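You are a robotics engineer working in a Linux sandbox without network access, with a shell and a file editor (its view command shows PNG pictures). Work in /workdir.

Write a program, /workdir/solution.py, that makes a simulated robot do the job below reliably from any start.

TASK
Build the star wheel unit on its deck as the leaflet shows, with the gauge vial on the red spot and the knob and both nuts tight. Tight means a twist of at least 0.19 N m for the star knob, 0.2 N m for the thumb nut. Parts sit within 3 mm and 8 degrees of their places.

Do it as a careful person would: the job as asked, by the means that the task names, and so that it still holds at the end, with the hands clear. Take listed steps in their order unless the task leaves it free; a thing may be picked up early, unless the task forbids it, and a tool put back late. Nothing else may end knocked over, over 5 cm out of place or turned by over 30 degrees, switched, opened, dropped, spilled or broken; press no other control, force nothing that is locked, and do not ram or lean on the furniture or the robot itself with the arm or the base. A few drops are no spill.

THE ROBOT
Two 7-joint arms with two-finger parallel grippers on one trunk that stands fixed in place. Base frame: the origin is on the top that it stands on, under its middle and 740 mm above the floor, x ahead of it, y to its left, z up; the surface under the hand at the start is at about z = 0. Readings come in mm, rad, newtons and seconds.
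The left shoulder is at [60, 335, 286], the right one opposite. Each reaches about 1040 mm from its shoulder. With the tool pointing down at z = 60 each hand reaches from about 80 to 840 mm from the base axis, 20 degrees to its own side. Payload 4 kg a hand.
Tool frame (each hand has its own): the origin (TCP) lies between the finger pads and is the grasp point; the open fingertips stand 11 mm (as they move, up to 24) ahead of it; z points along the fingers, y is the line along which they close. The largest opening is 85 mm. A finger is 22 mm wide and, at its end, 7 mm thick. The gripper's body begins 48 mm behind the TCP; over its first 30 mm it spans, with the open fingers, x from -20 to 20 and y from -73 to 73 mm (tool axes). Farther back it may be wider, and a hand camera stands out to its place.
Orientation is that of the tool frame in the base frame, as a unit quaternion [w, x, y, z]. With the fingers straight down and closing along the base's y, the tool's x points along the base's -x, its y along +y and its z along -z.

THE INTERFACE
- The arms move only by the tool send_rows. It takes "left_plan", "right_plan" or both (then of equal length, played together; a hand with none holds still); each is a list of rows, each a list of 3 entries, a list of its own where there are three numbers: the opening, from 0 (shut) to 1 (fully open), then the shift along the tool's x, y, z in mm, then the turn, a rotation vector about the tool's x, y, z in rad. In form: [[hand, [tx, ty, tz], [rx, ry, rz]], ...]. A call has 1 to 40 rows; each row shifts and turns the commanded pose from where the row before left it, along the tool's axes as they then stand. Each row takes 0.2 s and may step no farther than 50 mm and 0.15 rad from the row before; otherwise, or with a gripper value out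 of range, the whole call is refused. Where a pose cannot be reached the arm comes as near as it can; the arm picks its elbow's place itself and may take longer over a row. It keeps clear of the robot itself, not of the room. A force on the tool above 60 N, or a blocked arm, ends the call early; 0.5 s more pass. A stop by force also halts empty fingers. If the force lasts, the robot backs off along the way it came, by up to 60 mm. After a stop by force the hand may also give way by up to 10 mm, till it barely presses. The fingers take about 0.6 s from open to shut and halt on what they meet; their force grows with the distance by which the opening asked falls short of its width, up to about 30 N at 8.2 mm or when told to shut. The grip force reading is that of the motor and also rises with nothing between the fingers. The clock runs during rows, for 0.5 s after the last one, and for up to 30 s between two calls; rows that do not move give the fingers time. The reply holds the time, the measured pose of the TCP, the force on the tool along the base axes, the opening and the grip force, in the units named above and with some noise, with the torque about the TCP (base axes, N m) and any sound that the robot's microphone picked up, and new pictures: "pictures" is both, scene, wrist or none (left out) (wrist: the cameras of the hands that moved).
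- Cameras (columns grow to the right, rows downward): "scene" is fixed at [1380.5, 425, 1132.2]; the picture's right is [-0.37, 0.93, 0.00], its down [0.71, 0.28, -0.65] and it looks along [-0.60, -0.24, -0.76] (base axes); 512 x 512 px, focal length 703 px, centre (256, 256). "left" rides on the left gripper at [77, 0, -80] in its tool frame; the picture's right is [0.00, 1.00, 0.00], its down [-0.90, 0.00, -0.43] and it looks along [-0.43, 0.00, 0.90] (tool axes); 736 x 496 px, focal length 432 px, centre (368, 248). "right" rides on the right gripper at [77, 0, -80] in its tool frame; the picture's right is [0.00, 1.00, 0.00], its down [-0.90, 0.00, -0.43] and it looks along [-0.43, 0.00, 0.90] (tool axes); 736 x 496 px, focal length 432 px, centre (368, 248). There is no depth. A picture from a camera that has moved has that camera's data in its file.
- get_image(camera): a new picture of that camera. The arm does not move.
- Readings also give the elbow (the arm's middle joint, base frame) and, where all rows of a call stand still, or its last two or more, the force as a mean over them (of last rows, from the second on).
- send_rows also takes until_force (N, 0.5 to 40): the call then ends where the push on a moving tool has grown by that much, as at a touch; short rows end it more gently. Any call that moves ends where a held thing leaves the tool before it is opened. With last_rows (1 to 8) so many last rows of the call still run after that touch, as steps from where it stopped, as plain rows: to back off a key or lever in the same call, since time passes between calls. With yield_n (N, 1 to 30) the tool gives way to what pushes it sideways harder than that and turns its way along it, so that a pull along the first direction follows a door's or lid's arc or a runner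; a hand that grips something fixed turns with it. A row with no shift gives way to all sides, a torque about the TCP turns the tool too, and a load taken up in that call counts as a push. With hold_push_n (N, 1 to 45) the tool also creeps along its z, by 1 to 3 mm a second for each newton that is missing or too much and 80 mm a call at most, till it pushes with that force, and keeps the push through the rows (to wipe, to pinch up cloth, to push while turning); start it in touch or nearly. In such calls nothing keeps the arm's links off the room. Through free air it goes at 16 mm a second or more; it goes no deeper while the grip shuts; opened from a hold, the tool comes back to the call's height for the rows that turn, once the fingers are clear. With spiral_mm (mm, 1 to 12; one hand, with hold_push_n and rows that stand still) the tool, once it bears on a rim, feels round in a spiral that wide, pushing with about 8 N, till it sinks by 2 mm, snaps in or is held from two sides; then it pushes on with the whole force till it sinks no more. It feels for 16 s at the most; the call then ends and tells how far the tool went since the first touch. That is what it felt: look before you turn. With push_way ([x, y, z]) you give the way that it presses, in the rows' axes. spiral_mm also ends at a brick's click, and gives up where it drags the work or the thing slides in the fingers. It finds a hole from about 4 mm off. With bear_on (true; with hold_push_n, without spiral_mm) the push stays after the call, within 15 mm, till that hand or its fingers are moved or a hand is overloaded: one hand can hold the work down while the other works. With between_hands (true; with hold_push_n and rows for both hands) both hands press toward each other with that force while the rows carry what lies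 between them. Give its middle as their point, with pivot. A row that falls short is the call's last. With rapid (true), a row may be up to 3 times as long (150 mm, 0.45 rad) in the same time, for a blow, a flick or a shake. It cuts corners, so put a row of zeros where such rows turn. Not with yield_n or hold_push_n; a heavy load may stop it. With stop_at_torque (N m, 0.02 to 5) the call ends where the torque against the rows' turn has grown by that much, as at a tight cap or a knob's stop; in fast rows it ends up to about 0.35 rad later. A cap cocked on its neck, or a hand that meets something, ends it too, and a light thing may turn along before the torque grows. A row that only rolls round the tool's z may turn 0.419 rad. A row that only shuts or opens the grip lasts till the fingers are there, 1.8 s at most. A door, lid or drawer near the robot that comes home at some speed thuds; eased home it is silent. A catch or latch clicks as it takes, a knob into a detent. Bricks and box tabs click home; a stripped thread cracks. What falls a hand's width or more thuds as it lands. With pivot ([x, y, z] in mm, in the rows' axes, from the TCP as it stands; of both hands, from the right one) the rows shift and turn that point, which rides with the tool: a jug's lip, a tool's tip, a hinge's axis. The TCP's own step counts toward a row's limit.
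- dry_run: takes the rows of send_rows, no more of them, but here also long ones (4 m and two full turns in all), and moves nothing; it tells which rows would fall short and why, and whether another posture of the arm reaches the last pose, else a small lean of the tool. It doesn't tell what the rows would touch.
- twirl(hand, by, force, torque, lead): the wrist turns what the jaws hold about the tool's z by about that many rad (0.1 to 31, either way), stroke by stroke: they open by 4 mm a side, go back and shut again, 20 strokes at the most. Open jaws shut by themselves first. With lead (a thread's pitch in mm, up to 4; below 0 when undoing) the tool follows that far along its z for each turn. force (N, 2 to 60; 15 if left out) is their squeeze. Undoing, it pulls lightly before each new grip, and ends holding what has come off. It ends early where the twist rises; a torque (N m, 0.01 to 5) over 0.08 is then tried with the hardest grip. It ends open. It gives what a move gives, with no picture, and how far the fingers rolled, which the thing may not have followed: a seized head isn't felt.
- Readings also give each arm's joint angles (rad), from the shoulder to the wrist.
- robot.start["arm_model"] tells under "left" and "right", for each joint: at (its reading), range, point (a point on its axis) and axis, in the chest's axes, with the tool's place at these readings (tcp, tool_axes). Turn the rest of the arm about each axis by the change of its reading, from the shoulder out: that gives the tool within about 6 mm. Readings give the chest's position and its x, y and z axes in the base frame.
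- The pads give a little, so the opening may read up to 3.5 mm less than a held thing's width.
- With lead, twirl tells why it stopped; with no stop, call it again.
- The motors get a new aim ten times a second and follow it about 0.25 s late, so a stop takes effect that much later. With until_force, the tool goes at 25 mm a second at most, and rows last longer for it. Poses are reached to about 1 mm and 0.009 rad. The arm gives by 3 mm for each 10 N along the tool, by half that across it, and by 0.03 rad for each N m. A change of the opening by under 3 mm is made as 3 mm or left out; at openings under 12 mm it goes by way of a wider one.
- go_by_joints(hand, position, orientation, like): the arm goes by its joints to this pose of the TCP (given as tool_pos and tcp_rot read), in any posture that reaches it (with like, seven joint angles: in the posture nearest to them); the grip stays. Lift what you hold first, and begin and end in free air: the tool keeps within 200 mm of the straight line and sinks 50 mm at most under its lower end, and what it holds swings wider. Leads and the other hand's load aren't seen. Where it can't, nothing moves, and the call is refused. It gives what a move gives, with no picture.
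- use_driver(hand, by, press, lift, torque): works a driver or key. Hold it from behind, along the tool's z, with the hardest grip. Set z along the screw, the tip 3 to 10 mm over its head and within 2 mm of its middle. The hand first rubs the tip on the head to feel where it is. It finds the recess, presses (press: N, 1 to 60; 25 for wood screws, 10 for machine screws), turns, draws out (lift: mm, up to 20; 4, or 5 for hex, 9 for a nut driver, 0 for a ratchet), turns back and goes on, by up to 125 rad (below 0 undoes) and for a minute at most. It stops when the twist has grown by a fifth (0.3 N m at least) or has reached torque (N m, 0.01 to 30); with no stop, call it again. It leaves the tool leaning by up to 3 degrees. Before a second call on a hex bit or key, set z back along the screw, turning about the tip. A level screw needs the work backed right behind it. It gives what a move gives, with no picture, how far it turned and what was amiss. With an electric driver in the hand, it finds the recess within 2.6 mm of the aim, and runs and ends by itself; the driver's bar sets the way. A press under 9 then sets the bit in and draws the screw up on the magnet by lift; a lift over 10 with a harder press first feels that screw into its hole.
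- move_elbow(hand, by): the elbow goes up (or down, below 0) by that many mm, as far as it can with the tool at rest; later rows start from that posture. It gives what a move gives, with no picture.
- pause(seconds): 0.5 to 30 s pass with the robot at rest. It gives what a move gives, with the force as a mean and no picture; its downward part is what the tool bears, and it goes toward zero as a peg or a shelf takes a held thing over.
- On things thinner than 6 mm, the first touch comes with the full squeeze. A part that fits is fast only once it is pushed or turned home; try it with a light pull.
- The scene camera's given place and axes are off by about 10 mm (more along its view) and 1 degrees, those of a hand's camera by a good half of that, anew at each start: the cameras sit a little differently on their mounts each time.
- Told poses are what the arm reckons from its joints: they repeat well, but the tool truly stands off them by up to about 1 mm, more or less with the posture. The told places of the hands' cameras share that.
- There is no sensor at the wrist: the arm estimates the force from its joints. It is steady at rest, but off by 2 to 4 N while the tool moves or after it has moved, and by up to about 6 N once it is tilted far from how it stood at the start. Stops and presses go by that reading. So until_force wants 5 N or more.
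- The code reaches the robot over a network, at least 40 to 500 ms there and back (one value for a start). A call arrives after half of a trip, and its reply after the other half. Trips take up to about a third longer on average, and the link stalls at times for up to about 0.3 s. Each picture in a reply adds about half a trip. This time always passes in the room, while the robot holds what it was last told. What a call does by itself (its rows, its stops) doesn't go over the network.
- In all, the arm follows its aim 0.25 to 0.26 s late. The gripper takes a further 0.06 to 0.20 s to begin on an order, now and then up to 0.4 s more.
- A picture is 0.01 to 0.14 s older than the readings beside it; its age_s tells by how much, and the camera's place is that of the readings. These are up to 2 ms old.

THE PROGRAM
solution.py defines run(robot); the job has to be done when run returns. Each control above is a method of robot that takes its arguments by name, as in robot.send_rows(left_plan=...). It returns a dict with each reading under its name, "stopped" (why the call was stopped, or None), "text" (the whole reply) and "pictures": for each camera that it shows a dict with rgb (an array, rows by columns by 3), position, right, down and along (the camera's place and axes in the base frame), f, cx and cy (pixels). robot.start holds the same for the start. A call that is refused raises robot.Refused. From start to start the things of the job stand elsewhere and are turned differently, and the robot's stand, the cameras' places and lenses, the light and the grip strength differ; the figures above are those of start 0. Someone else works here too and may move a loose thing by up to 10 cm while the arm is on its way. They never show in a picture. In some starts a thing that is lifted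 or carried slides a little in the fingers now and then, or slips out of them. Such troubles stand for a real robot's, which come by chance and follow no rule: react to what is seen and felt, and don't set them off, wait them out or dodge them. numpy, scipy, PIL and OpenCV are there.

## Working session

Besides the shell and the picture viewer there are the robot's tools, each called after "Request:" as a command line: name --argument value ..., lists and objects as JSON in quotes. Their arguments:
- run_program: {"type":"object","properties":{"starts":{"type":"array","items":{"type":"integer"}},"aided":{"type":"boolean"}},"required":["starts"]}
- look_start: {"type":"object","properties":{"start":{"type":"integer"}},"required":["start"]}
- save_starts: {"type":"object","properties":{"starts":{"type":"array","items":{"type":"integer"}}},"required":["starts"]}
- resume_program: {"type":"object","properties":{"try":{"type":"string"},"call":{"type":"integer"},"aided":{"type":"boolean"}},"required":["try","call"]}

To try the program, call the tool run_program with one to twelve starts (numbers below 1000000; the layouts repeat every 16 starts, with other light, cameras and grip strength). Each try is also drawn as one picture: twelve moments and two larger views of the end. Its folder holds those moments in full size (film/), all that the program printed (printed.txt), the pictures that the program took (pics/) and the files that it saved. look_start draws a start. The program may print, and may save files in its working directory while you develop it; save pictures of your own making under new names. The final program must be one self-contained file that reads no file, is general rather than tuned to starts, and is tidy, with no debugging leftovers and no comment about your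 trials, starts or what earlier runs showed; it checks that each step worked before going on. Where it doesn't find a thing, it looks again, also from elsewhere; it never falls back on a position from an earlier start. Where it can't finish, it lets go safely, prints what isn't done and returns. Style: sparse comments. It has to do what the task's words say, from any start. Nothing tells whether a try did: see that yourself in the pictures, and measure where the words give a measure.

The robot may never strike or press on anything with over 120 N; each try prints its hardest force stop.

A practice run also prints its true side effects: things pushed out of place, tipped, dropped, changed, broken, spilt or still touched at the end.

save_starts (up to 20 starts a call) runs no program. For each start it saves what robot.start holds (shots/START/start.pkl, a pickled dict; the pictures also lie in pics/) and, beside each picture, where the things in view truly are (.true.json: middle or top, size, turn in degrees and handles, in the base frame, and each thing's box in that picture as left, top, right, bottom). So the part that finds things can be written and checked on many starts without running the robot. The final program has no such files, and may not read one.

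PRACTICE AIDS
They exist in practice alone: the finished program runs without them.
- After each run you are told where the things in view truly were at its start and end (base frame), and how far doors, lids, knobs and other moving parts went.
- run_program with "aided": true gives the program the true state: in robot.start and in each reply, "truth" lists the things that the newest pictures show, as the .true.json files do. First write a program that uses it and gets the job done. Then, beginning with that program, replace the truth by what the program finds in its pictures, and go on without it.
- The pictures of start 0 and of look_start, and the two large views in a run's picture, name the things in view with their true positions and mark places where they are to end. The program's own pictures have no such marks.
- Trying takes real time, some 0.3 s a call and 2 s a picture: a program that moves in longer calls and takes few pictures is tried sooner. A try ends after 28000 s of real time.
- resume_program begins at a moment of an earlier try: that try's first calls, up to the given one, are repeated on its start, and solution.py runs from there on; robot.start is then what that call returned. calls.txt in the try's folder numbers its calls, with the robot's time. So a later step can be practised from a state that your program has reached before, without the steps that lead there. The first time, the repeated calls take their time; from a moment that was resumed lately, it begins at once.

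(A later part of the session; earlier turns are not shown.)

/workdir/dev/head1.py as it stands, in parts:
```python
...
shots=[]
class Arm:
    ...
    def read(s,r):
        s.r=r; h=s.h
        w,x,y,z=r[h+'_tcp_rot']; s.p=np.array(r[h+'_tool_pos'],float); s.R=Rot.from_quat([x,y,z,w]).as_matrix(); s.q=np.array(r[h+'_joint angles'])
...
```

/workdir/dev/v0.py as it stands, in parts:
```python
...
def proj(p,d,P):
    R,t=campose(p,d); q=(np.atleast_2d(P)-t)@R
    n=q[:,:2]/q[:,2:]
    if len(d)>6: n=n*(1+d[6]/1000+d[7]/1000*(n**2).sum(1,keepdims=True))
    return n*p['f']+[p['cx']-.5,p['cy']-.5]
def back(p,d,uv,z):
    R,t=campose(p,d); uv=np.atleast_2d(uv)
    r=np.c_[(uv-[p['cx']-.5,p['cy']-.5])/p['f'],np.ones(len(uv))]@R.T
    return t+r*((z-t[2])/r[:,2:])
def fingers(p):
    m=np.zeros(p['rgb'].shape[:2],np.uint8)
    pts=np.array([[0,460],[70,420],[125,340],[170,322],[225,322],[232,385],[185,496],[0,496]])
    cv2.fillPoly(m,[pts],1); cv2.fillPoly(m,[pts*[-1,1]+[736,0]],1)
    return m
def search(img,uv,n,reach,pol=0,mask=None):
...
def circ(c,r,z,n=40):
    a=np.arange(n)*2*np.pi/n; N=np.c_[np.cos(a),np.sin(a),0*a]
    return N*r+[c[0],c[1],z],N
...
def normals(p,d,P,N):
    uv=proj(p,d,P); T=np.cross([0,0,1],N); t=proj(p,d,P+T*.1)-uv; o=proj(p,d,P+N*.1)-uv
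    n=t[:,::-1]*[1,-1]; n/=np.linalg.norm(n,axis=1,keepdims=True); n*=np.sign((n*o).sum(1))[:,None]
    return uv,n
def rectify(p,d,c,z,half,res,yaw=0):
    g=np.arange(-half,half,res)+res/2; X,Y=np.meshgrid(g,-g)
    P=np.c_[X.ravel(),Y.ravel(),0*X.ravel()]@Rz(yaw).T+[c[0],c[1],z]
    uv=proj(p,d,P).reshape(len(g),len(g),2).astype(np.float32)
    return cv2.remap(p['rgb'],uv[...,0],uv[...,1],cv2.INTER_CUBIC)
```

```bash
cd /workdir; d=$(ls -d runs/* | tail -1); cut -c1-500 $d/printed.txt | head -22; python3 - <<EOF
import pickle,cv2,numpy as np
S=pickle.load(open('$d/shots.pkl','rb'))
G=[s[2]['rgb'] for s in S if s[0]=='grip']
m=np.vstack([np.hstack([G[0],G[1]]),np.hstack([G[2],G[6]])])
cv2.imwrite('/tmp/m.png',m[::-1,::-1,::-1])
EOF
```

```text
l J [330. 200. 330.] e [ 0.6  0.  -0.4] [ 6.  1. -1.] sw 5 [ 0.2 -0.2  0.  -0.1]  8.4 
[ 0.232 -0.009 -0.213  1.794  0.003  1.358 -0.143] [ 0.453 -0.014  0.     1.801  0.005  1.358 -0.153]
r J [ 330. -200.  330.] e [ 0.3  0.1 -0.1] [-4.  1.  3.] sw 5 [ 0.3 -0.2  0.  -0.1]  16.6 
[ 0.271 -0.01  -0.173  1.796  0.002  1.358 -0.141] [ 0.452 -0.015  0.     1.801  0.003  1.358 -0.149]
l  [400. 200. 250.] e [ 0.1 -0.4  0. ] [ 4.  4. -2.] sw 18 [ 0.2 -0.2  0.  -0.4]  18.0 
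r  [ 420. -200.  330.] e [-0.3  0.2 -0.6] [-1.  1. -6.] sw 7 [ 0.3 -0.   0.  -1.9]  21.4 
r  [420. -30. 260.] e [ 0.4 -0.5 -0.3] [ 1.  0. -0.] sw 35 [-0.1 -0.2 -1.3 -0.6]  24.0 
[-0.094  0.496 -0.194  2.1   -1.335  1.086 -0.627] [ 0.054  0.483  0.     2.104 -1.371  1.173 -0.607]
r  [ 420. -200.  330.] e [ 0.  -0.9  0.4] [ 7. -1. -6.] sw 8 [ 0.3 -0.   0.  -1.9]  50.8 
r  [ 400. -300.  250.] e [ 0.  -0.8 -0.1] [2. 2. 0.] sw 11 [-0.  -0.1  0.  -0.1]  53.9 
l  [330. 150. 200.] e [-0.1  0.4  0.3] [-2.  0. -4.] sw 14 [ 0.5 -0.1  0.  -0.6]  57.0 
l  [330. 150. 200.] e [-0.3  0.4  0. ] [-4.  0.  0.] sw 14 [ 0.5 -0.1  0.  -0.6]  57.9 
l  [331. 150. 200.] e [ 0.  -0.2 -0.2] [-4.  0.  0.] sw 15 [ 0.5 -0.1  0.  -0.6]  58.7 
l  [331. 150. 200.] e [ 0.  -0.7 -0.1] [-4.  0.  0.] sw 15 [ 0.5 -0.1  0.  -0.6]  59.5 
l  [331. 150. 200.] e [ 0.   0.3 -0.1] [-4.  0.  0.] sw 15 [ 0.5 -0.1  0.  -0.6]  60.4 
l  [331. 150. 200.] e [ 0.3  0.3 -0.1] [-4.  0.  0.] sw 15 [ 0.5 -0.1  0.  -0.6]  61.2 
l  [331. 150. 199.] e [ 0.4  0.2 -0.3] [-4.  0.  0.] sw 14 [ 0.5 -0.1  0.  -0.6]  62.1 
l  [331. 150. 179.] e [-0.6 -0.4  0. ] [-2.  2.  0.] sw 16 [ 0.5 -0.1  0.  -0.6]  62.9 
l pause [331. 150. 179.] e [-0.7  0.   0.1] [-4.  0.  0.] sw 16 [ 0.5 -0.1  0.  -0.6]  65.6 
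l  [400. 400. 150.] e [ 1.  -0.4  0.7] [-2.  0.  0.] sw 0 [-0.2  0.1 -0.   0.2]  68.2 
l  [250. 300. 130.] e [1.2 0.3 0.4] [-2.  1.  0.] sw 8 [ 0.1 -0.  -0.  -0.1]  70.6 
l  [400. 100. 150.] e [ 0.9  0.3 -0.2] [0. 0. 1.] sw 61 [ 0.3 -0.4  0.2  0.7]  74.4 
```

View /tmp/m.png

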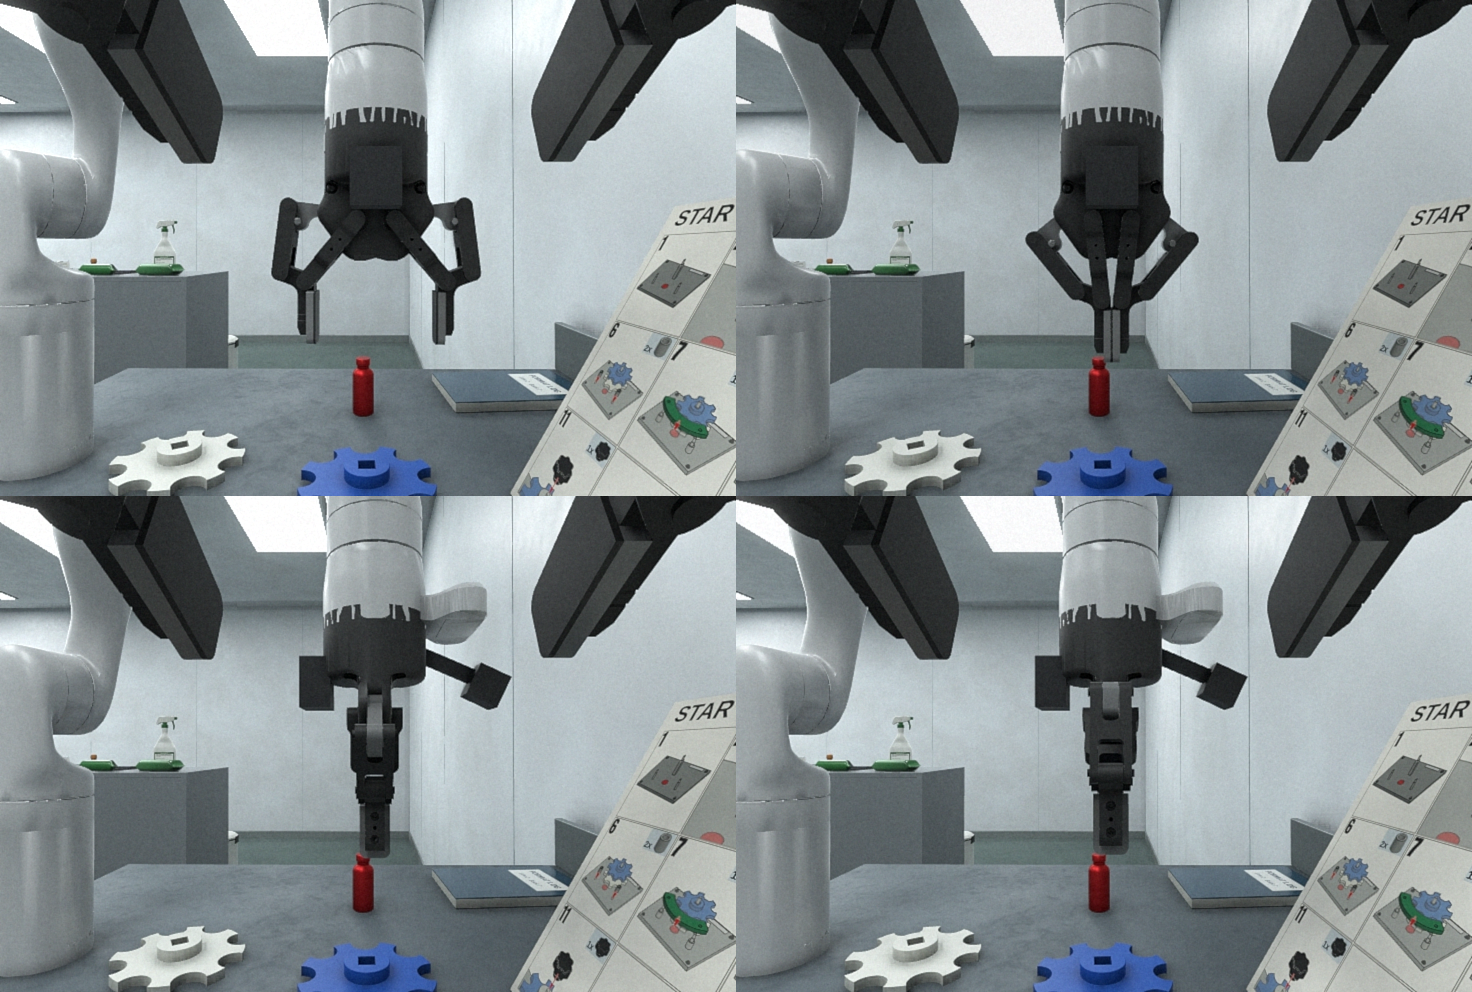

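```bash
cd /workdir; d=$(ls -d runs/* | tail -1); cut -c1-330 $d/printed.txt | tail -n +23
```

```text
l  [ 300. -100.  150.] e [0.  0.1 0.1] [-2.  1. -2.] sw 48 [ 0.9 -0.3  0.2 -0.2]  76.2 
l  [150. -50. 150.] e [ 1.1 -0.1  0.4] [-6. -0.  1.] sw 28 [ 1.2 -0.2  0.1 -0.9]  78.4 
l  [400. 100. 150.] e [ 0.8 -0.6 -0.5] [-3.  1. -1.] sw -28 [ 0.8  0.3 -0.1 -1.4]  81.3 
l  [420. 450. 150.] e [ 0.8 -0.4 -0.2] [-1.  1. -2.] sw -54 [ 0.4  0.6  0.3 -1.2]  83.5 
l  [330. 150. 200.] e [ 1.3 -0.2 -0.3] [ 2. -2. -4.] sw -1 [ 0.7  0.1 -0.  -0.6]  86.6 
l  [400. 400. 250.] e [ 1.5 -0.5 -0.5] [-2.  0. -4.] sw -16 [ 0.1  0.4 -0.1  0.3]  89.4 
r  [ 450. -300.  150.] e [ 0.3  0.2 -0.5] [ 2.  6. -2.] sw 16 [ 0.  -0.1  0.  -0.1]  90.6 
r  [ 300. -350.  150.] e [-0.8  0.  -0.3] [ 2. -4. -4.] sw 8 [-0.2 -0.1  0.   0.1]  92.1 
r  [ 200. -200.  150.] e [-0.7 -0.4 -0.4] [-9. -4. -1.] sw 6 [ 0.3 -0.5  0.  -0.3]  93.7 
r  [400.   0. 150.] e [ 0.1  0.4 -0.3] [0. 5. 0.] sw 72 [ 0.3 -0.5  0.3 -0. ]  95.8 
r  [250. 100. 150.] e [-0.5  0.1 -0.7] [-2. -1. -1.] sw 70 [ 0.9 -0.4  0.3 -0.4]  97.4 
r  [ 450. -300.  150.] e [-1.4 -0.2 -0.3] [-0.  3. -6.] sw -11 [ 0.3  0.2  0.6 -0.7]  100.3 
r  [ 330. -300.  250.] e [-0.9  1.  -0.3] [ 2. -6.  0.] sw 3 [-0.2 -0.3 -0.  -0.1]  102.7 
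r  [ 330. -300.  350.] e [-1.3  0.6  0.5] [-2. -1. -0.] sw -71 [-0.3 -0.2 -0.1  0.1]  104.0 
{'stopped': None, 'text': 'right hand would fall short: row 2 (row 2: joint 4 at its end (1 is at the shoulder); short by 586.0 mm and 0.0 rad; no clear posture reaches the last pose from here)', 'right hand would fall short': 'row 2 (row 2: joint 4 at its end (1 is at the shoulder); short by 586.0 mm and 0.0 rad; no clear postu
{'stopped': None, 'text': 'every row is in reach', 'every row is in reach': '', 'truth': [{'name': 'bronze collar', 'centre': [489.0, -21.0, 5.0], 'size': [42.0, 42.0, 10.0], 'yaw': 163.0, 'tilt': 0, 'foot_top_z': [0.0, 10.0]}, {'name': 'white star wheel', 'centre': [215.0, 317.0, 11.0], 'size': [127.0, 127.0, 22.0], 'yaw': 121.
```

```bash
cd /workdir/dev; cat > meas.py <<'EOF'
from v0 import *
S=pickle.load(open('../runs/004_start8/shots.pkl','rb'))
xl=np.load('x8.npy')[:6]
G=lambda p:cv2.GaussianBlur(p['rgb'].astype(np.float32).mean(2),(0,0),.6)
def fit(views,mk,g,d,reaches=(6,3,2),img=G,pol=0):
    ims=[img(p) for p in views]
    for reach in reaches:
        P,N=mk(g);obs=[]
        for p,im in zip(views,ims):
            uv,n=normals(p,d,P,N); q,pk=search(im,uv,n,reach,pol,fingers(p)); ok=pk>4; obs.append((p,ok,q[ok],n[ok]))
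        f=lambda g:np.concatenate([((proj(p,d,mk(g)[0][ok])-q)*n).sum(1) for p,ok,q,n in obs])
        g=least_squares(f,g,loss='cauchy',f_scale=.3).x
    return g,np.sqrt(np.median(f(g)**2))
def star(g):
    x,y,z,yaw,R,rp,cp=g
    b=np.arccos((R*R+cp*cp-rp*rp)/(2*R*cp)); c=np.arccos((rp*rp+cp*cp-R*R)/(2*rp*cp))
    P=[];N=[]
    for k in range(8):
        a=yaw+k*np.pi/4
        t=a+np.linspace(b+.03,np.pi/4-b-.03,5); n=np.c_[np.cos(t),np.sin(t),0*t]; P.append(n*R);N.append(n)
        t=a+np.pi+np.linspace(-c+.15,c-.15,12); n=np.c_[np.cos(t),np.sin(t),0*t]; P.append(n*rp+[cp*np.cos(a),cp*np.sin(a),0]);N.append(-n)
    return np.vstack(P)+[x,y,z],np.vstack(N)
V=[s[2] for s in S if s[0]=='white']
print('star',fit(V,star,np.r_[215,317,8,np.radians(121),64,16,64],xl,pol=-1))
print('hub',fit(V,lambda g:circ(g[:2],g[3],g[2]),np.r_[215,317,22,21],xl,pol=-1))
V=[s[2] for s in S if s[0]=='blue']
bl=lambda p:cv2.GaussianBlur(p['rgb'][...,2].astype(np.float32),(0,0),.6)
print('star',fit(V,star,np.r_[412,277,8,np.radians(93),64,16,64],xl,img=bl,pol=-1))
print('hub',fit(V,lambda g:circ(g[:2],g[3],g[2]),np.r_[412,277,22,21],xl,img=bl,pol=-1))
# right camera: calibrate on collar, disc, sleeve with known places
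K={'collar':((489,-21),21,10),'disc':((446,-138),21,10),'sleeve':((307,-139),9.6,22)}
d=np.zeros(6)
for it in range(3):
    obs=[]
    for n,(c,r,z) in K.items():
        for p in [s[2] for s in S if s[0]==n]:
            im=G(p) if n!='collar' else cv2.GaussianBlur(p['rgb'][...,0].astype(np.float32),(0,0),.6)
            g,_=fit([p],lambda g:circ(g[:2],g[2],z),np.r_[c,r],d,(14,5,2),lambda p:im,-1)
            P=circ(g[:2],g[2],z,4)[0]; obs.append((p,circ(c,r-.1,z,4)[0],proj(p,d,P)))
    d=least_squares(lambda d:np.r_[np.concatenate([(proj(p,d,P)-q).ravel() for p,P,q in obs]),d*.3],d).x
print(d)
def radial(n,c,z,r,d):
    p=[s[2] for s in S if s[0]==n][0]
    m=rectify(p,d,c,z,r,r/190).copy()
    for k in range(-int(r//5)*5,int(r),5):
        u=int(190+k*190/r); cv2.line(m,(u,186),(u,194),(255,0,0),1); cv2.line(m,(186,u),(194,u),(255,0,0),1)
    return m[:380,:380]
T=[radial('collar',(489,-21),10,25,d),radial('disc',(446,-138),10,25,d),radial('spacer',(370,-334),14,25,d),radial('knob',(450,-270),28,25,d),radial('nut',(366,-188),26,15,d),radial('sleeve',(307,-139),22,15,d),radial('white',(215,317),22,25,xl),radial('vial',(404,466),77,25,xl)]
cv2.imwrite('/tmp/m.png',np.vstack([np.hstack(T[:4]),np.hstack(T[4:])])[...,::-1])
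V=[s[2] for s in S if s[0]=='guide']
gr=lambda p:cv2.GaussianBlur(p['rgb'][...,1].astype(np.float32)-p['rgb'][...,0],(0,0),.6)
def guide(g):
    x,y,yaw,r0,r1,e,rh,Rh,ah=g; P=[];N=[]
    t=yaw+np.linspace(-e+.06,e-.06,30); n=np.c_[np.cos(t),np.sin(t),0*t]
    P+=[n*r0,n*r1];N+=[-n,n]
    for s in(-1,1):
        a=yaw+s*e; P.append(np.linspace(r0+5,r1-5,8)[:,None]*[np.cos(a),np.sin(a),0]); N.append(np.tile([-s*np.sin(a),s*np.cos(a),0],(8,1)))
        a=yaw+s*ah; c,n=circ((Rh*np.cos(a),Rh*np.sin(a)),rh,0,16); P.append(c);N.append(-n)
    return np.vstack(P)+[x,y,12],np.vstack(N)
print('guide',fit(V[:1],guide,np.r_[150,-256,-.035,81,122,.96,5.4,104,np.radians(44)],d,(14,8,4,2),gr,-1))
import json
# leaflet
D='../runs/002_start8/pics/002_left'; p=json.load(open(D+'.json')); p={k:np.array(v) for k,v in p.items()}
b=back(p,xl,[[116,62],[619,62]],0); print(b)
f=lambda g:np.r_[(proj(p,xl,[[g[0],b[0,1],g[1]],[g[0],b[1,1],g[1]]])-[[104,430],[630,430]]).ravel()]
print(least_squares(f,[680,260]).x)
EOF
python3 meas.py
```

```text
star (array([214.504, 316.574,   9.567,   2.108,  66.018,  15.634,  63.975]), np.float64(0.14893816045017388))
hub (array([214.416, 316.525,  21.271,  21.811]), np.float64(0.12332902156875074))
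star (array([411.725, 276.569,   9.886,   1.618,  65.884,  15.673,  63.895]), np.float64(0.13897251939469357))
hub (array([411.668, 276.52 ,  21.522,  21.817]), np.float64(0.14902102120842567))
[ 2.013  2.811 -1.912  3.072  1.082  0.123]
guide (array([ 152.679, -256.829,   -0.036,   79.919,  120.56 ,    0.979,    5.124,  104.516,    0.768]), np.float64(0.07995887905584535))
[[ 542.894 -163.071    0.   ]
 [ 545.775  263.925    0.   ]]
[698.089 264.62 ]/workdir/dev/meas.py:16: RuntimeWarning: invalid value encountered in arccos
  b=np.arccos((R*R+cp*cp-rp*rp)/(2*R*cp)); c=np.arccos((rp*rp+cp*cp-R*R)/(2*rp*cp))
```

View /tmp/m.png

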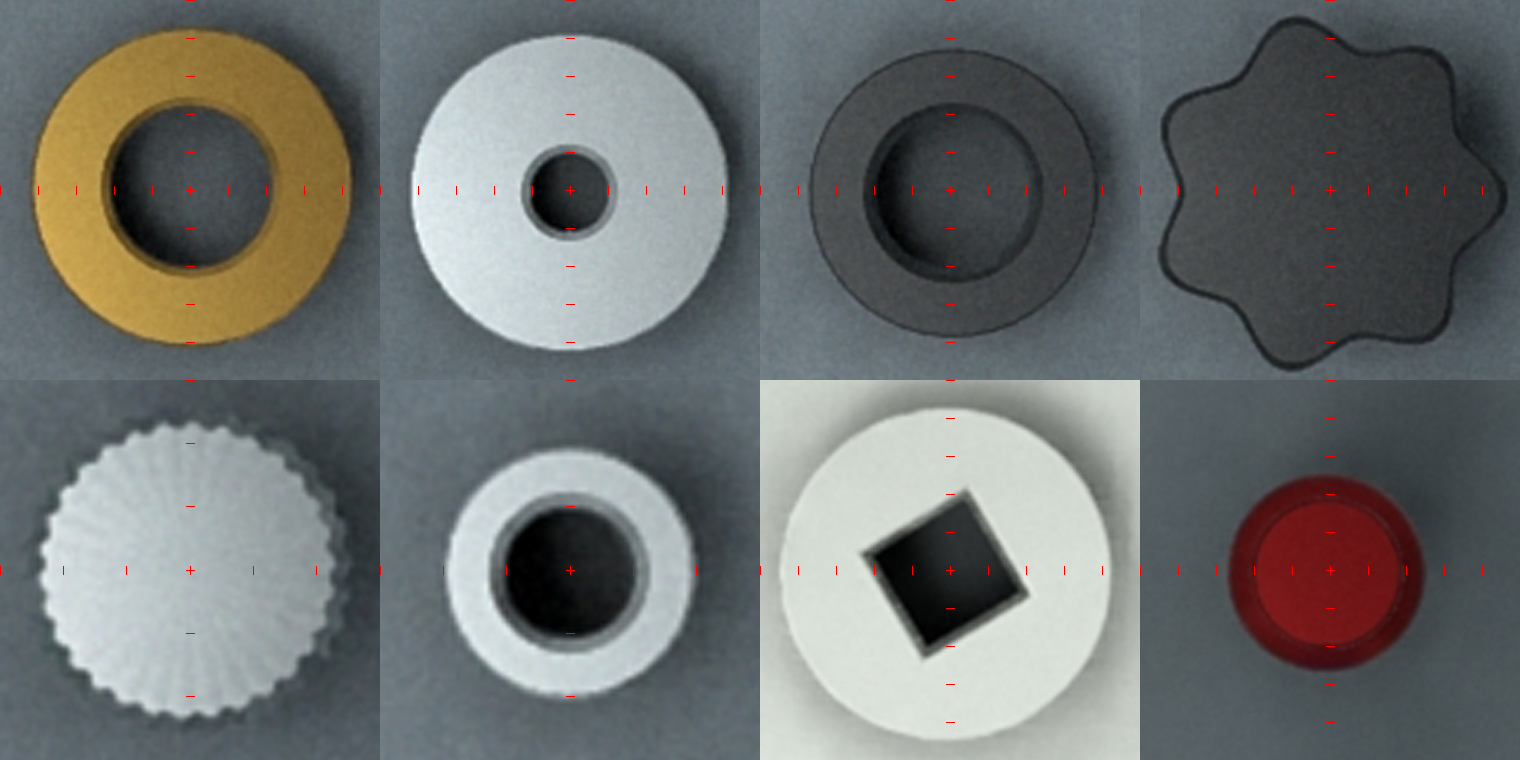

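```bash
cd /workdir/dev; cat > meas2.py <<'EOF'
from v0 import *
S=pickle.load(open('../runs/007_start8/shots.pkl','rb'))
xl=np.load('x8.npy')[:6]
T=[]
for s in [s for s in S if s[0]=='self'][2:]:
    p=s[2]; r=s[3]; w,x,y,z=r['left_tcp_rot']; R=Rot.from_quat([x,y,z,w]).as_matrix(); t=np.array(r['left_tool_pos'])
    op=r['left_opening']
    # rectify onto the plane x=+11 (tool): y across, z down
    Y,Z=np.meshgrid(np.arange(-75,75,.3),np.arange(-30,36,.3))
    uv=proj(p,xl,np.c_[0*Y.ravel()+11,Y.ravel(),Z.ravel()]@R.T+t).reshape(*Y.shape,2).astype(np.float32)
    m=cv2.remap(p['rgb'],uv[...,0],uv[...,1],cv2.INTER_CUBIC); m=(255*(m/255.)**.6).astype(np.uint8)
    tip=11+np.sqrt(57.15**2-(op/2-5)**2)-43.1
    print(op,tip,r['left_grasp_force'])
    for yy in(-op/2,op/2): cv2.drawMarker(m,(int((yy+75)/.3),int((tip+30)/.3)),(255,0,0),0,12)
    T.append(m)
side=[s[2]['rgb'] for s in S if s[0]=='grip'][6]
T.append(cv2.resize(side[::-1,::-1][335:445,290:540],T[0].shape[1::-1],interpolation=cv2.INTER_CUBIC))
cv2.imwrite('/tmp/m.png',np.vstack([np.hstack(T[:3]),np.hstack(T[3:])])[...,::-1])
EOF
python3 meas2.py
```

```text
0.0 24.830857186590826 32.8
20.9 24.789542096944324 0.1
42.9 22.63134385340816 0.0
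64.1 18.24302334981482 0.0
84.7 11.156213426512494 0.0
```

View /tmp/m.png

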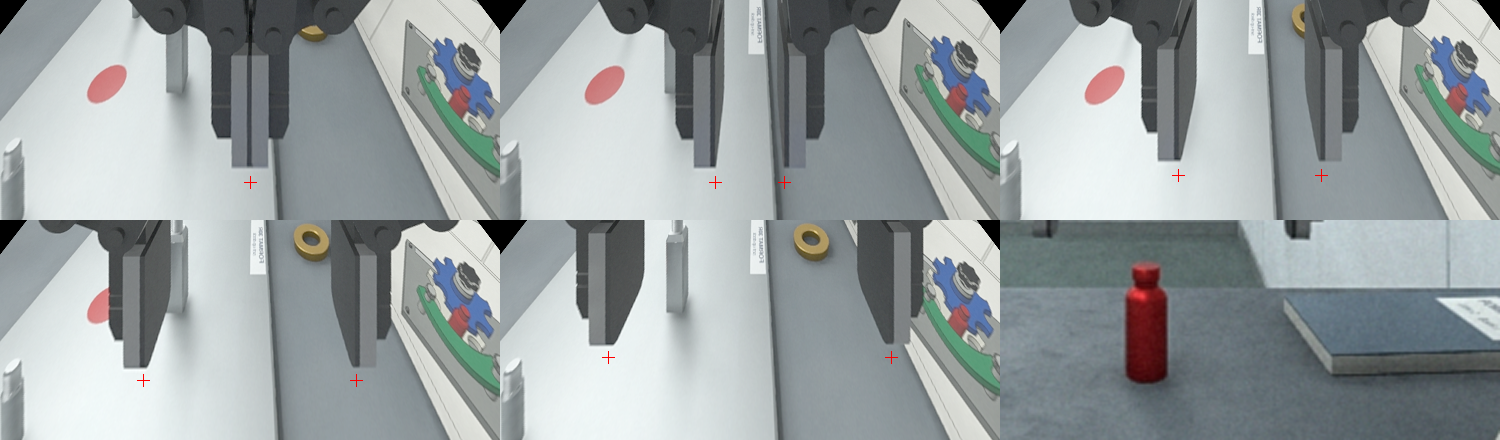

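```bash
mkdir -p /workdir/src; cd /workdir/src; cat > a_base.py <<'EOF'
"""Builds the star wheel unit on its deck, in the order of the leaflet.

Lengths are in mm and angles in rad. Poses are 4 x 4 matrices in the base frame.
"""
from dataclasses import dataclass, field

import cv2
import numpy as np
from scipy.optimize import least_squares
from scipy.spatial.transform import Rotation

PI = np.pi
UP = np.array([0.0, 0.0, 1.0])


class Trouble(Exception):
    """A step that could not be done."""


# ---------------------------------------------------------------- geometry

def wrap(angle, period=2 * PI):
    return (angle + period / 2) % period - period / 2


def rot_z(angle):
    c, s = np.cos(angle), np.sin(angle)
    return np.array([[c, -s, 0], [s, c, 0], [0, 0, 1.0]])


def rot_y(angle):
    c, s = np.cos(angle), np.sin(angle)
    return np.array([[c, 0, s], [0, 1.0, 0], [-s, 0, c]])


def frame(position=(0, 0, 0), rotation=np.eye(3)):
    pose = np.eye(4)
    pose[:3, :3], pose[:3, 3] = rotation, position
    return pose


def flat(x=0.0, y=0.0, z=0.0, yaw=0.0):
    return frame((x, y, z), rot_z(yaw))


def twist(six):
    return frame(six[:3], Rotation.from_rotvec(six[3:]).as_matrix())


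def inverse(pose):
    return frame(-pose[:3, 3] @ pose[:3, :3], pose[:3, :3].T)


def apply(pose, points):
    return np.asarray(points, float) @ pose[:3, :3].T + pose[:3, 3]


def shifted(pose, by):
    return frame(pose[:3, 3] + by, pose[:3, :3])


def yaw_of(pose):
    return np.arctan2(pose[1, 0] - pose[0, 1], pose[0, 0] + pose[1, 1])


def lean_of(pose):
    return np.arccos(np.clip(pose[2, 2], -1, 1))


def apart(a, b):
    return np.hypot(*(a[:2, 3] - b[:2, 3]))


def aim(heading, tilt):
    """Tool axes with the camera toward heading and the fingers leaning that way by tilt."""
    return rot_z(heading) @ rot_y(-tilt) @ np.diag([1.0, -1.0, -1.0])


def heading_and_tilt(pose):
    heading = np.arctan2(pose[0, 1], -pose[1, 1])
    return heading, np.arctan2(pose[:3, 2] @ rot_z(heading)[:, 0], -pose[2, 2])


def polar(radius, angle):
    return np.stack([radius * np.cos(angle), radius * np.sin(angle)], -1)


# ---------------------------------------------------------------- the parts

def arc(radius, start=0.0, end=2 * PI, count=48, centre=(0, 0), sign=1):
    """A piece of outline, as rows of x, y and the outward normal."""
    angles = start + (np.arange(count) + 0.5) / count * (end - start)
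    return np.c_[polar(radius, angles) + centre, polar(sign, angles)]


def segment(a, b, count):
    a, b = np.array(a, float), np.array(b, float)
    normal = (b - a)[::-1] * (1, -1) / np.linalg.norm(b - a)
    return np.c_[a + np.linspace(0.08, 0.92, count)[:, None] * (b - a), np.tile(normal, (count, 1))]


def rectangle(x0, x1, y0, y1, count):
    corners = [(x0, y0), (x1, y0), (x1, y1), (x0, y1)]
    return np.vstack([segment(corners[i - 1], corners[i], count) for i in range(4)])


def star_outline():
    pieces = []
    for a in np.arange(8) * PI / 4:
        pieces += [arc(66, a + 0.27, a + PI / 4 - 0.27, 5),
                   arc(15.65, a + PI - 1.45, a + PI + 1.45, 11, polar(64, a), -1)]
    return np.vstack(pieces)


def guide_outline():
    return np.vstack([arc(120, -0.93, 0.93, 44), arc(79.7, -0.92, 0.92, 32, sign=-1),
                      segment(polar(120, 0.979), polar(80, 0.979), 8),
                      segment(polar(80, -0.979), polar(120, -0.979), 8)])


def knob_outline():
    angles = np.arange(70) * 2 * PI / 70
    points = polar(21.1 + 1.9 * np.cos(7 * angles), angles)
    normals = (np.roll(points, -1, 0) - np.roll(points, 1, 0))[:, ::-1] * (1, -1)
    return np.c_[points, normals / np.linalg.norm(normals, axis=1, keepdims=True)]


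# The deck's frame lies on its top at the shaft, with x toward the red spot.
DECK_TOP = 12.0
SPOT = np.array([64.0, 0.0])
STUDS = polar(104.0, np.radians([44.0, -44.0]))
SHAFT_TOP, STUD_TOP = 88.0, 46.0
DECK_BOX = (-84.4, 134.1, -124.2, 124.2)
DECK_EDGES = rectangle(*DECK_BOX, 30)
SPOT_EDGES = arc(15.25, count=60, centre=SPOT)
LABEL_EDGES = rectangle(-82.1, -65.85, 25.0, 95.05, 10)

# The leaflet's frame lies at the middle of its foot, with x toward the deck.
LEAFLET_HALF, LEAFLET_RUN, LEAFLET_TOP, LEAFLET_DEPTH = 212.0, 154.0, 265.0, 195.0


@dataclass(eq=False)
class Kind:
    name: str
    height: float
    layers: list        # (outline, bottom, top), the most telling one first
    holes: list         # outlines in the top face
    solids: list        # upright cylinders (x, y, radius, bottom, top)
    width: float        # between the fingers
    grip_z: float       # height of the fingertips
    face: np.ndarray    # points on the top of the first layer
    period: float = 0   # turn that repeats the outline; 0 for a round part
    grip_x: float = 0
    pitch: float = 0    # of its thread


def ring_kind(name, radius, bore, height, grip_z):
    return Kind(name, height, [(arc(radius - 0.2), 0, height)], [arc(bore + 0.5, count=24, sign=-1)],
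                [(0, 0, radius, 0, height)], 2 * radius, grip_z, arc((radius + bore + 1) / 2, count=16)[:, :2])


def wheel_kind(name):
    teeth = [(*polar(55, a), 12.5, 0, 10) for a in (np.arange(8) + 0.5) * PI / 4]
    return Kind(name, 22, [(star_outline(), 0, 10), (arc(21.85), 10, 22)],
                [rectangle(-8.3, 8.3, -8.3, 8.3, 6) * (1, 1, -1, -1)],
                [(0, 0, 49, 0, 10), (0, 0, 22, 10, 22), *teeth], 44, 12, arc(41, count=16)[:, :2], PI / 4)


COLLAR = ring_kind("bronze collar", 21, 10.75, 10, 1.5)
SPACER = ring_kind("black spacer", 19, 10.75, 14, 2.5)
DISC = ring_kind("clamp disc", 21, 5.25, 10, 1.8)
SLEEVE = ring_kind("steel sleeve", 10, 5.25, 22, 6)
WHITE = wheel_kind("white star wheel")
BLUE = wheel_kind("blue star wheel")
GUIDE = Kind("curved guide", 12, [(guide_outline(), 0, 12)],
             [arc(5.1, count=12, centre=stud, sign=-1) for stud in STUDS],
             [(*polar(100, a), 21, 0, 12) for a in np.linspace(-0.85, 0.85, 13)],
             40.5, 2, arc(100, -0.65, 0.65, 16)[:, :2], 2 * PI, grip_x=99.6)
NUT = Kind("thumb nut", 26, [(arc(11.8), 14, 26)], [], [(0, 0, 12.5, 0, 26)], 24.5, 13,
           arc(6, count=16)[:, :2], pitch=1.25)
KNOB = Kind("star knob", 28, [(knob_outline(), 15, 27.3)], [], [(0, 0, 23, 0, 28)], 44, 13,
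            arc(11, count=16)[:, :2], 2 * PI / 7, pitch=1.5)
VIAL = Kind("red gauge vial", 77, [(arc(9.8, count=32), 68, 76.5), (arc(14.9), 0.5, 57)], [],
            [(0, 0, 15, 0, 60), (0, 0, 10, 60, 77)], 20, 65, arc(5, count=16)[:, :2])
STOCK = {COLLAR: 1, WHITE: 1, SPACER: 1, BLUE: 1, SLEEVE: 2, GUIDE: 1, NUT: 2, VIAL: 1, DISC: 1, KNOB: 1}


@dataclass(eq=False)
class Part:
    kind: Kind
    pose: np.ndarray
    score: float = 0
    fitted: bool = False

    @property
    def grip_point(self):
        return apply(self.pose, (self.kind.grip_x, 0, 0))

    def cylinders(self):
        solids = np.array(self.kind.solids, float)
        base = apply(self.pose, np.c_[solids[:, :2], np.zeros(len(solids))])
        return np.c_[base[:, :2], solids[:, 2], solids[:, 3:] + base[:, 2:]]


# ---------------------------------------------------------------- the hand's shape

def tip_ahead(opening):
    """How far the fingertips stand ahead of the TCP."""
    return np.sqrt(57.15 ** 2 - (opening / 2 - 5) ** 2) - 36.2


def hand_spheres(opening):
    """Rows of x, y, z and radius in the tool's frame; the first 24 are the pads."""
    tip, half = tip_ahead(opening), opening / 2
    pad = [(x, half + 3.5, tip - back, 3.5) for x in (-7.5, 0, 7.5) for back in (3.5, 12, 22, 32)]
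    finger = [(0, half + 6.5, tip - back, 6.5) for back in (15, 24, 33)]
    finger += [(x, half + out, tip - 48, 9) for x in (-7, 7) for out in (3, 14, 26)]
    for k in (0.33, 0.66, 1):
        z = tip - 50 + k * (-32 - tip)
        finger += [(0, half + 26 + k * (36 - half), z, 10)]
        finger += [(x, half + 3 + k * (10 - half), z, 7) for x in (-12, 12)]
    body = [(x, y, -60, 10) for x in (-8, 8) for y in (-12, 0, 12)]
    body += [(0, -22, -84, 22), (0, 22, -84, 22), (0, 0, -128, 42), (0, 0, -170, 42), (0, 0, -215, 45),
             (0, 0, -260, 48), (0, 0, -310, 55), (82, 0, -103, 24), (50, 0, -120, 12), (62, -24, -160, 27),
             (62, 24, -160, 27), (-44, 0, -98, 19), (-44, 0, -115, 19)]
    mirror = (1, -1, 1, 1)
    return np.vstack([pad, np.multiply(pad, mirror), finger, np.multiply(finger, mirror), body])

EOF
cat > b_view.py <<'EOF'

# ---------------------------------------------------------------- pictures

def camera_pose(picture):
    u, _, v = np.linalg.svd(np.array([picture["right"], picture["down"], picture["along"]]).T)
    return frame(picture["position"], u @ v)


def sample(image, pixels):
    shape = pixels.shape[:-1]
    grid = pixels.reshape(shape[0], -1, 2).astype(np.float32)
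    values = cv2.remap(image, grid, None, cv2.INTER_LINEAR, borderMode=cv2.BORDER_REPLICATE)
    return values.reshape(shape + image.shape[2:])


class View:
    def __init__(self, picture, fix=np.eye(4), mount=None, opening=85.0):
        self.image = cv2.GaussianBlur(np.asarray(picture["rgb"], np.float32), (0, 0), 0.6)
        self.f = picture["f"]
        self.centre = np.array([picture["cx"], picture["cy"]]) - 0.5
        self.told = camera_pose(picture)
        self.pose = self.told @ fix
        self.tool = None if mount is None else self.told @ inverse(mount)
        self.opening = opening
        self.open = np.ones(self.image.shape[:2], np.uint8)
        self.unmask()

    @property
    def eye(self):
        return self.pose[:3, 3]

    def unmask(self):
        """Marks all as open to view but the border and the fingers."""
        self.open[:] = 0
        self.open[3:-3, 3:-3] = 1
        if self.tool is not None:
            tip, half = tip_ahead(self.opening), self.opening / 2
            for side in (-1, 1):
                for wide, inner, outer, front, back in ((11, 0, 7, 0, 40), (8, 5, 13, 7, 45), (17, -10, 36, 36, 60)):
                    box = [(x, side * (half + y), tip - z) for x in (-wide, wide)
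                           for y in (inner, outer) for z in (front, back)]
                    self.hide(apply(self.tool, box), 4)

    def hide(self, points, border=0):
        ahead = (points - self.eye) @ self.pose[:3, 2]
        points = points + np.clip(25 - ahead, 0, None)[:, None] * self.pose[:3, 2]
        hull = cv2.convexHull(self.project(points).round().astype(np.int32))
        cv2.fillConvexPoly(self.open, hull, 0)
        if border:
            cv2.polylines(self.open, [hull], True, 0, 2 * border)

    def project(self, points, pose=None):
        pose = self.pose if pose is None else pose
        local = (points - pose[:3, 3]) @ pose[:3, :3]
        return local[..., :2] / np.maximum(local[..., 2:], 1) * self.f + self.centre

    def on_plane(self, pixels, z):
        rays = np.c_[(np.atleast_2d(pixels) - self.centre) / self.f, np.ones(np.size(pixels) // 2)]
        rays = rays @ self.pose[:3, :3].T
        return self.eye + rays * (z - self.eye[2]) / np.minimum(rays[:, 2:], -1e-3)

    def shows(self, pixels):
        rows, columns = self.open.shape
        return self.open[np.clip(pixels[..., 1], 0, rows - 1).round().astype(int),
                         np.clip(pixels[..., 0], 0, columns - 1).round().astype(int)] > 0

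    def plan(self, pose, half, step):
        """The picture as laid onto the x-y plane of pose, and where it is valid."""
        count = int(half / step)
        to_camera = inverse(self.pose) @ pose @ flat(-count * step, -count * step)
        lens = np.array([[self.f, 0, self.centre[0]], [0, self.f, self.centre[1]], [0, 0, 1]])
        warp = lens @ (to_camera[:3, [0, 1, 3]] * (step, step, 1))
        size, flags = (2 * count + 1,) * 2, cv2.WARP_INVERSE_MAP
        image = self.image
        shrink = step * self.f / max(np.linalg.norm(pose[:3, 3] - self.eye), 50)
        if shrink > 1.4:
            image = cv2.GaussianBlur(image, (0, 0), 0.4 * shrink)
        image = cv2.warpPerspective(image, warp, size, flags=flags | cv2.INTER_LINEAR, borderMode=cv2.BORDER_REPLICATE)
        valid = cv2.warpPerspective(self.open, warp, size, flags=flags | cv2.INTER_NEAREST)
        index = np.arange(size[0])
        valid[warp[2, 0] * index + warp[2, 1] * index[:, None] + warp[2, 2] < 20] = 0
        return image, valid


def direction_field(image, valid):
    """The edges' directions as doubled angles, of length near 1 at any clear edge."""
    image = cv2.GaussianBlur(np.sqrt(image + 10), (0, 0), 0.6)
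    gx, gy = cv2.Sobel(image, -1, 1, 0), cv2.Sobel(image, -1, 0, 1)
    total = np.ones((1, 3), np.float32)
    xx, yy, xy = (cv2.transform(a * b, total) for a, b in ((gx, gx), (gy, gy), (gx, gy)))
    grain = np.median((xx + yy)[valid > 0]) if valid.any() else 1.0
    scale = valid / (xx + yy + np.clip(4 * grain, 0.4, 3.0))
    return ((xx - yy) * scale).astype(np.float32), (2 * xy * scale).astype(np.float32)


def match_outline(directions, outline, step, yaws):
    """For each place in a plan, the best agreement with the outline and the yaw that gives it."""
    best = np.full(directions[0].shape, -1, np.float32)
    best_yaw = np.zeros_like(best)
    half = int(np.hypot(*outline[:, :2].T).max() / step) + 2
    for yaw in yaws:
        turn = rot_z(yaw)[:2, :2]
        cells = (outline[:, :2] @ turn.T / step).round().astype(int) + half
        angles = 2 * (np.arctan2(outline[:, 3], outline[:, 2]) + yaw)
        score = 0
        for part, weights in zip(directions, (np.cos(angles), np.sin(angles))):
            kernel = np.zeros((2 * half + 1,) * 2, np.float32)
            np.add.at(kernel, (cells[:, 1], cells[:, 0]), weights / len(outline))
            score = score + cv2.filter2D(part, -1, kernel, borderType=cv2.BORDER_CONSTANT)
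        best_yaw[score > best] = yaw
        best = np.maximum(best, score)
    return best, best_yaw


def best_matches(view, plane, half, step, outline, yaws, count=1, least=0.0, spacing=8):
    """Poses in the plane where the picture shows the outline, the best first, with their scores."""
    margin = np.hypot(*outline[:, :2].T).max()
    score, yaw = match_outline(direction_field(*view.plan(plane, half + margin, step)), outline, step, yaws)
    middle, inner = len(score) // 2, int(half / step)
    window = (slice(middle - inner, middle + inner + 1),) * 2
    score, yaw = score[window].copy(), yaw[window]
    found = []
    while len(found) < count and score.max() > least:
        row, column = np.unravel_index(score.argmax(), score.shape)
        place = flat((column - inner) * step, (row - inner) * step, 0, float(yaw[row, column]))
        found.append((plane @ place, float(score.max())))
        cv2.circle(score, (int(column), int(row)), int(spacing / step), -1, -1)
    return found


def level_edges(outline, z):
    """Rows of a point and the edge's direction there."""
    zero = np.zeros(len(outline))
    return np.c_[outline[:, :2], zero + z, -outline[:, 3], outline[:, 2], zero]


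def find_edges(view, pose, edges, reach):
    """Where the picture has an edge across each model edge: pixels, normals and weights."""
    points = apply(pose, edges[:, :3])
    pixels = view.project(points)
    along = view.project(points + edges[:, 3:] @ pose[:3, :3].T * 0.1) - pixels
    along /= np.linalg.norm(along, axis=1, keepdims=True) + 1e-9
    across = along[:, ::-1] * (1, -1)
    steps = np.arange(-reach - 1.5, reach + 1.51, 0.25)
    line = pixels[:, None] + steps[:, None] * across[:, None]
    profile = np.sqrt(sum(sample(view.image, line + k * along[:, None]) for k in (-1, 0, 1)) / 3 + 10)
    slope = np.linalg.norm(profile[:, 6:] - profile[:, :-6], axis=2)
    steps = steps[3:-3]
    peaks = (slope >= np.roll(slope, 1, 1)) & (slope >= np.roll(slope, -1, 1)) & (np.abs(steps) <= reach)
    rated = slope * peaks * (1 - 0.5 * (steps / reach) ** 2)
    index = rated.argmax(1)
    strength = (slope * peaks)[np.arange(len(edges)), index]
    near = np.clip(slope - 0.7 * strength[:, None], 0, None) * (np.abs(steps - steps[index, None]) < 0.8)
    found = pixels + across * ((near * steps).sum(1) / (near.sum(1) + 1e-9))[:, None]
    seen = view.shows(pixels) & view.shows(found)
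    return found, across, seen * np.clip((strength - 0.15) / 0.5, 0, 1), seen


def blobs(mask, least_area):
    count, labels, stats, centres = cv2.connectedComponentsWithStats(mask.astype(np.uint8))
    return [(centres[i], stats[i, cv2.CC_STAT_AREA]) for i in range(1, count) if stats[i, cv2.CC_STAT_AREA] >= least_area]


def balanced(view):
    """The picture with its colour cast taken out, so that the bench is grey at about 1."""
    pixels = view.image[::4, ::4][view.open[::4, ::4] > 0]
    return view.image / np.maximum(np.median(pixels, 0), 5) if len(pixels) else view.image / 128


def redness(colours):
    return (colours[..., 0] - colours[..., 1:].max(-1)) / (colours.max(-1) + 0.2)


# ---------------------------------------------------------------- deck, leaflet and cameras

def find_deck(view, near=None):
    """The deck's pose from its red spot and its outline, with a score."""
    best = None, 0.0
    outline = DECK_EDGES - (*SPOT, 0, 0)
    for pixel, area in blobs((redness(balanced(view)) > 0.18) & (view.open > 0), 40):
        spot = view.on_plane(pixel, DECK_TOP)[0]
        size = area * (np.linalg.norm(spot - view.eye) / view.f) ** 2
        if not 250 < size < 1200 or near is not None and np.linalg.norm(spot - apply(near, (*SPOT, 0))) > 50:
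            continue
        yaws = np.arange(0, 2 * PI, 0.02) if near is None else yaw_of(near) + np.arange(-0.06, 0.061, 0.01)
        for pose, score in best_matches(view, flat(*spot), 6, 3.0, outline, yaws):
            if score > best[1]:
                best = flat(*spot, yaw_of(pose)) @ flat(*-SPOT), score
    return best


def find_leaflet(views, deck):
    """The leaflet's pose from the outline of its bright, leaning face, with a score."""
    across, up = np.linspace(-0.95, 0.95, 24) * LEAFLET_HALF, np.linspace(0.03, 0.97, 14)
    slope = np.array([-LEAFLET_RUN, 0, LEAFLET_TOP])
    rim = np.vstack([np.c_[0 * across, across, 0 * across]] +
                    [up[:, None] * slope + (0, side * LEAFLET_HALF, 0) for side in (-1, 1)])
    inward = np.vstack([np.tile(slope / np.linalg.norm(slope), (24, 1))] +
                       [np.tile((0, -side, 0), (14, 1)) for side in (-1, 1)])
    best = None, 0.0
    for view in views:
        light = cv2.GaussianBlur(np.log(view.image.mean(2) + 10), (0, 0), 1.0)
        places = np.mgrid[-380:-90:4, -300:301:6, 0:1].reshape(3, -1).T
        for yaw in np.arange(-0.15, 0.151, 0.025):
            inner, outer = (view.project(apply(deck, places[:, None] + (rim + k * inward) @ rot_z(yaw).T - DECK_TOP * UP))
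                            for k in (5, -5))
            step = np.clip(sample(light, inner) - sample(light, outer), -0.2, 0.35) * view.shows(outer) * view.shows(inner)
            score = step.mean(1) / 0.35
            if score.max() > best[1]:
                best = deck @ flat(*places[score.argmax(), :2], -DECK_TOP, yaw), score.max()
    return best


def calibrate(views, sightings):
    """The camera's true seat on its hand and the deck's pose, from views of the deck."""
    edges = np.vstack([level_edges(DECK_EDGES, -0.95), level_edges(SPOT_EDGES, 0), level_edges(LABEL_EDGES, 0)])
    corners = np.array([(*SPOT, 0), (0, 60, 0), (0, -60, 0)])
    first = sightings[0][1]

    def unpack(x):
        return twist(x[:6] * (1, 1, 1, 0.005, 0.005, 0.005)), first @ flat(*x[6:9], x[9] * 0.005)

    def solve(errors, x):
        def total(x):
            priors = np.r_[x[:6] / 15, (unpack(x)[1][2, 3] - DECK_TOP) / 1.5]
            return np.r_[errors(*unpack(x)), priors]
        return least_squares(total, x, loss="soft_l1", f_scale=0.4).x

    marks = [(view, view.project(apply(pose, corners))) for view, pose in sightings]
    x = solve(lambda fix, deck: np.concatenate([
        ((view.project(apply(deck, corners), view.told @ fix) - pixels) * ((1,), (0.3,), (0.3,))).ravel()
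        for view, pixels in marks]), np.zeros(10))
    for reach in (7, 4, 2.5, 2):
        fix, deck = unpack(x)
        found = []
        for view in views:
            view.pose = view.told @ fix
            view.unmask()
            found.append((view, *find_edges(view, deck, edges, reach)))

        def errors(fix, deck):
            points = apply(deck, edges[:, :3])
            return np.concatenate([((view.project(points, view.told @ fix) - pixels) * across).sum(1) * weight
                                   for view, pixels, across, weight, _ in found])
        x = solve(errors, x)
    clear = np.concatenate([item[3] for item in found]) > 0.5
    agreeing = np.abs(errors(*unpack(x))[clear]) < 0.8
    return *unpack(x), agreeing.sum() / max(sum(item[4].sum() for item in found), 300)

EOF
cat > ../dev/t_deck.py <<'EOF'
import pickle,time,json
exec(open('/workdir/src/a_base.py').read()+open('/workdir/src/b_view.py').read())
np.set_printoptions(precision=2,suppress=True,linewidth=170)
for s in range(16):
    d=pickle.load(open(f'/workdir/shots/{s}/start.pkl','rb'))
    v=View(d['pictures']['scene']); t=time.time()
    deck,sc=find_deck(v); t1=time.time()-t
    lf,ls=find_leaflet([v],deck)
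    tr=[(t['centre'],t['yaw']) for c in('scene','left','right') for t in json.load(open(f'/workdir/shots/{s}/pics/000_{c}.true.json'))['things'] if t['name']=='leaflet'][:1]
    print(s,deck[:2,3],round(np.degrees(yaw_of(deck)),1),round(sc,2),'|',apply(lf,(-96,0,0))[:2],round(np.degrees(yaw_of(lf)),1),round(ls,2),tr,round(t1,1),round(time.time()-t,1))
EOF
python3 ../dev/t_deck.py
```

```text
0 [621.49  -1.25] 90.5 0.95 | [ 639.41 -253.07] 89.1 0.89 [([614.0, -256.0, 133.0], 179.0)] 2.1 2.7
1 [557.78  25.87] 90.5 0.97 | [ 618.03 -261.56] 89.1 0.97 [([609.0, -290.0, 133.0], 179.0)] 4.1 4.7
2 [582.76   8.59] 90.5 0.98 | [ 583.2  -299.39] 89.1 0.87 [([598.0, -302.0, 133.0], 177.0)] 3.2 3.8
3 [489.55 -18.22] 90.5 0.94 | [ 564.3  -317.55] 90.5 0.91 [([571.0, -294.0, 133.0], -180.0)] 2.1 2.7
4 [545.63   9.94] 89.4 0.98 | [ 542.52 -278.04] 89.4 0.83 [([550.0, -288.0, 133.0], -180.0)] 3.2 3.8
5 [613.7    2.87] 90.5 0.97 | [ 699.9  -236.35] 90.5 0.95 [([684.0, -243.0, 133.0], -179.0)] 2.2 2.8
6 [577.77 -16.56] 90.5 0.98 | [ 661.04 -327.78] 92.0 0.95 [] 2.1 2.7
7 [568.14  14.96] 90.5 0.98 | [ 622.5  -284.52] 89.1 0.93 [([651.0, -298.0, 133.0], 179.0)] 3.1 3.6
8 [365.35  44.88] 179.9 0.94 | [653.33  52.82] -178.7 0.69 [([639.0, 50.0, 133.0], -90.0)] 2.1 2.6
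9 [601.18   9.36] 90.5 0.8 | [ 621.87 -282.46] 90.5 0.91 [([621.0, -295.0, 133.0], -180.0)] 2.1 2.7
10 [576.19 -16.52] 89.4 0.96 | [ 573.04 -308.51] 89.4 0.9 [([600.0, -288.0, 133.0], -180.0)] 4.2 4.8
11 [592.69   8.64] 90.5 0.89 | [ 579.74 -279.46] 92.0 0.92 [([587.0, -294.0, 133.0], -179.0)] 3.1 3.7
12 [600.15   6.98] 91.7 0.98 | [ 668.65 -283.15] 91.7 0.88 [([661.0, -295.0, 133.0], -180.0)] 4.2 4.8
13 [607.91   2.03] 89.4 0.98 | [ 646.49 -314.4 ] 89.4 0.87 [([640.0, -314.0, 133.0], -179.0)] 3.1 3.7
14 [594.73 -10.31] 90.5 0.9 | [ 606.65 -262.18] 89.1 0.98 [([609.0, -249.0, 133.0], 179.0)] 2.0 2.6
15 [343.6   30.26] 179.9 0.96 | [623.56  20.22] -178.7 0.73 [([633.0, 43.0, 133.0], -88.0)] 3.0 3.5
```

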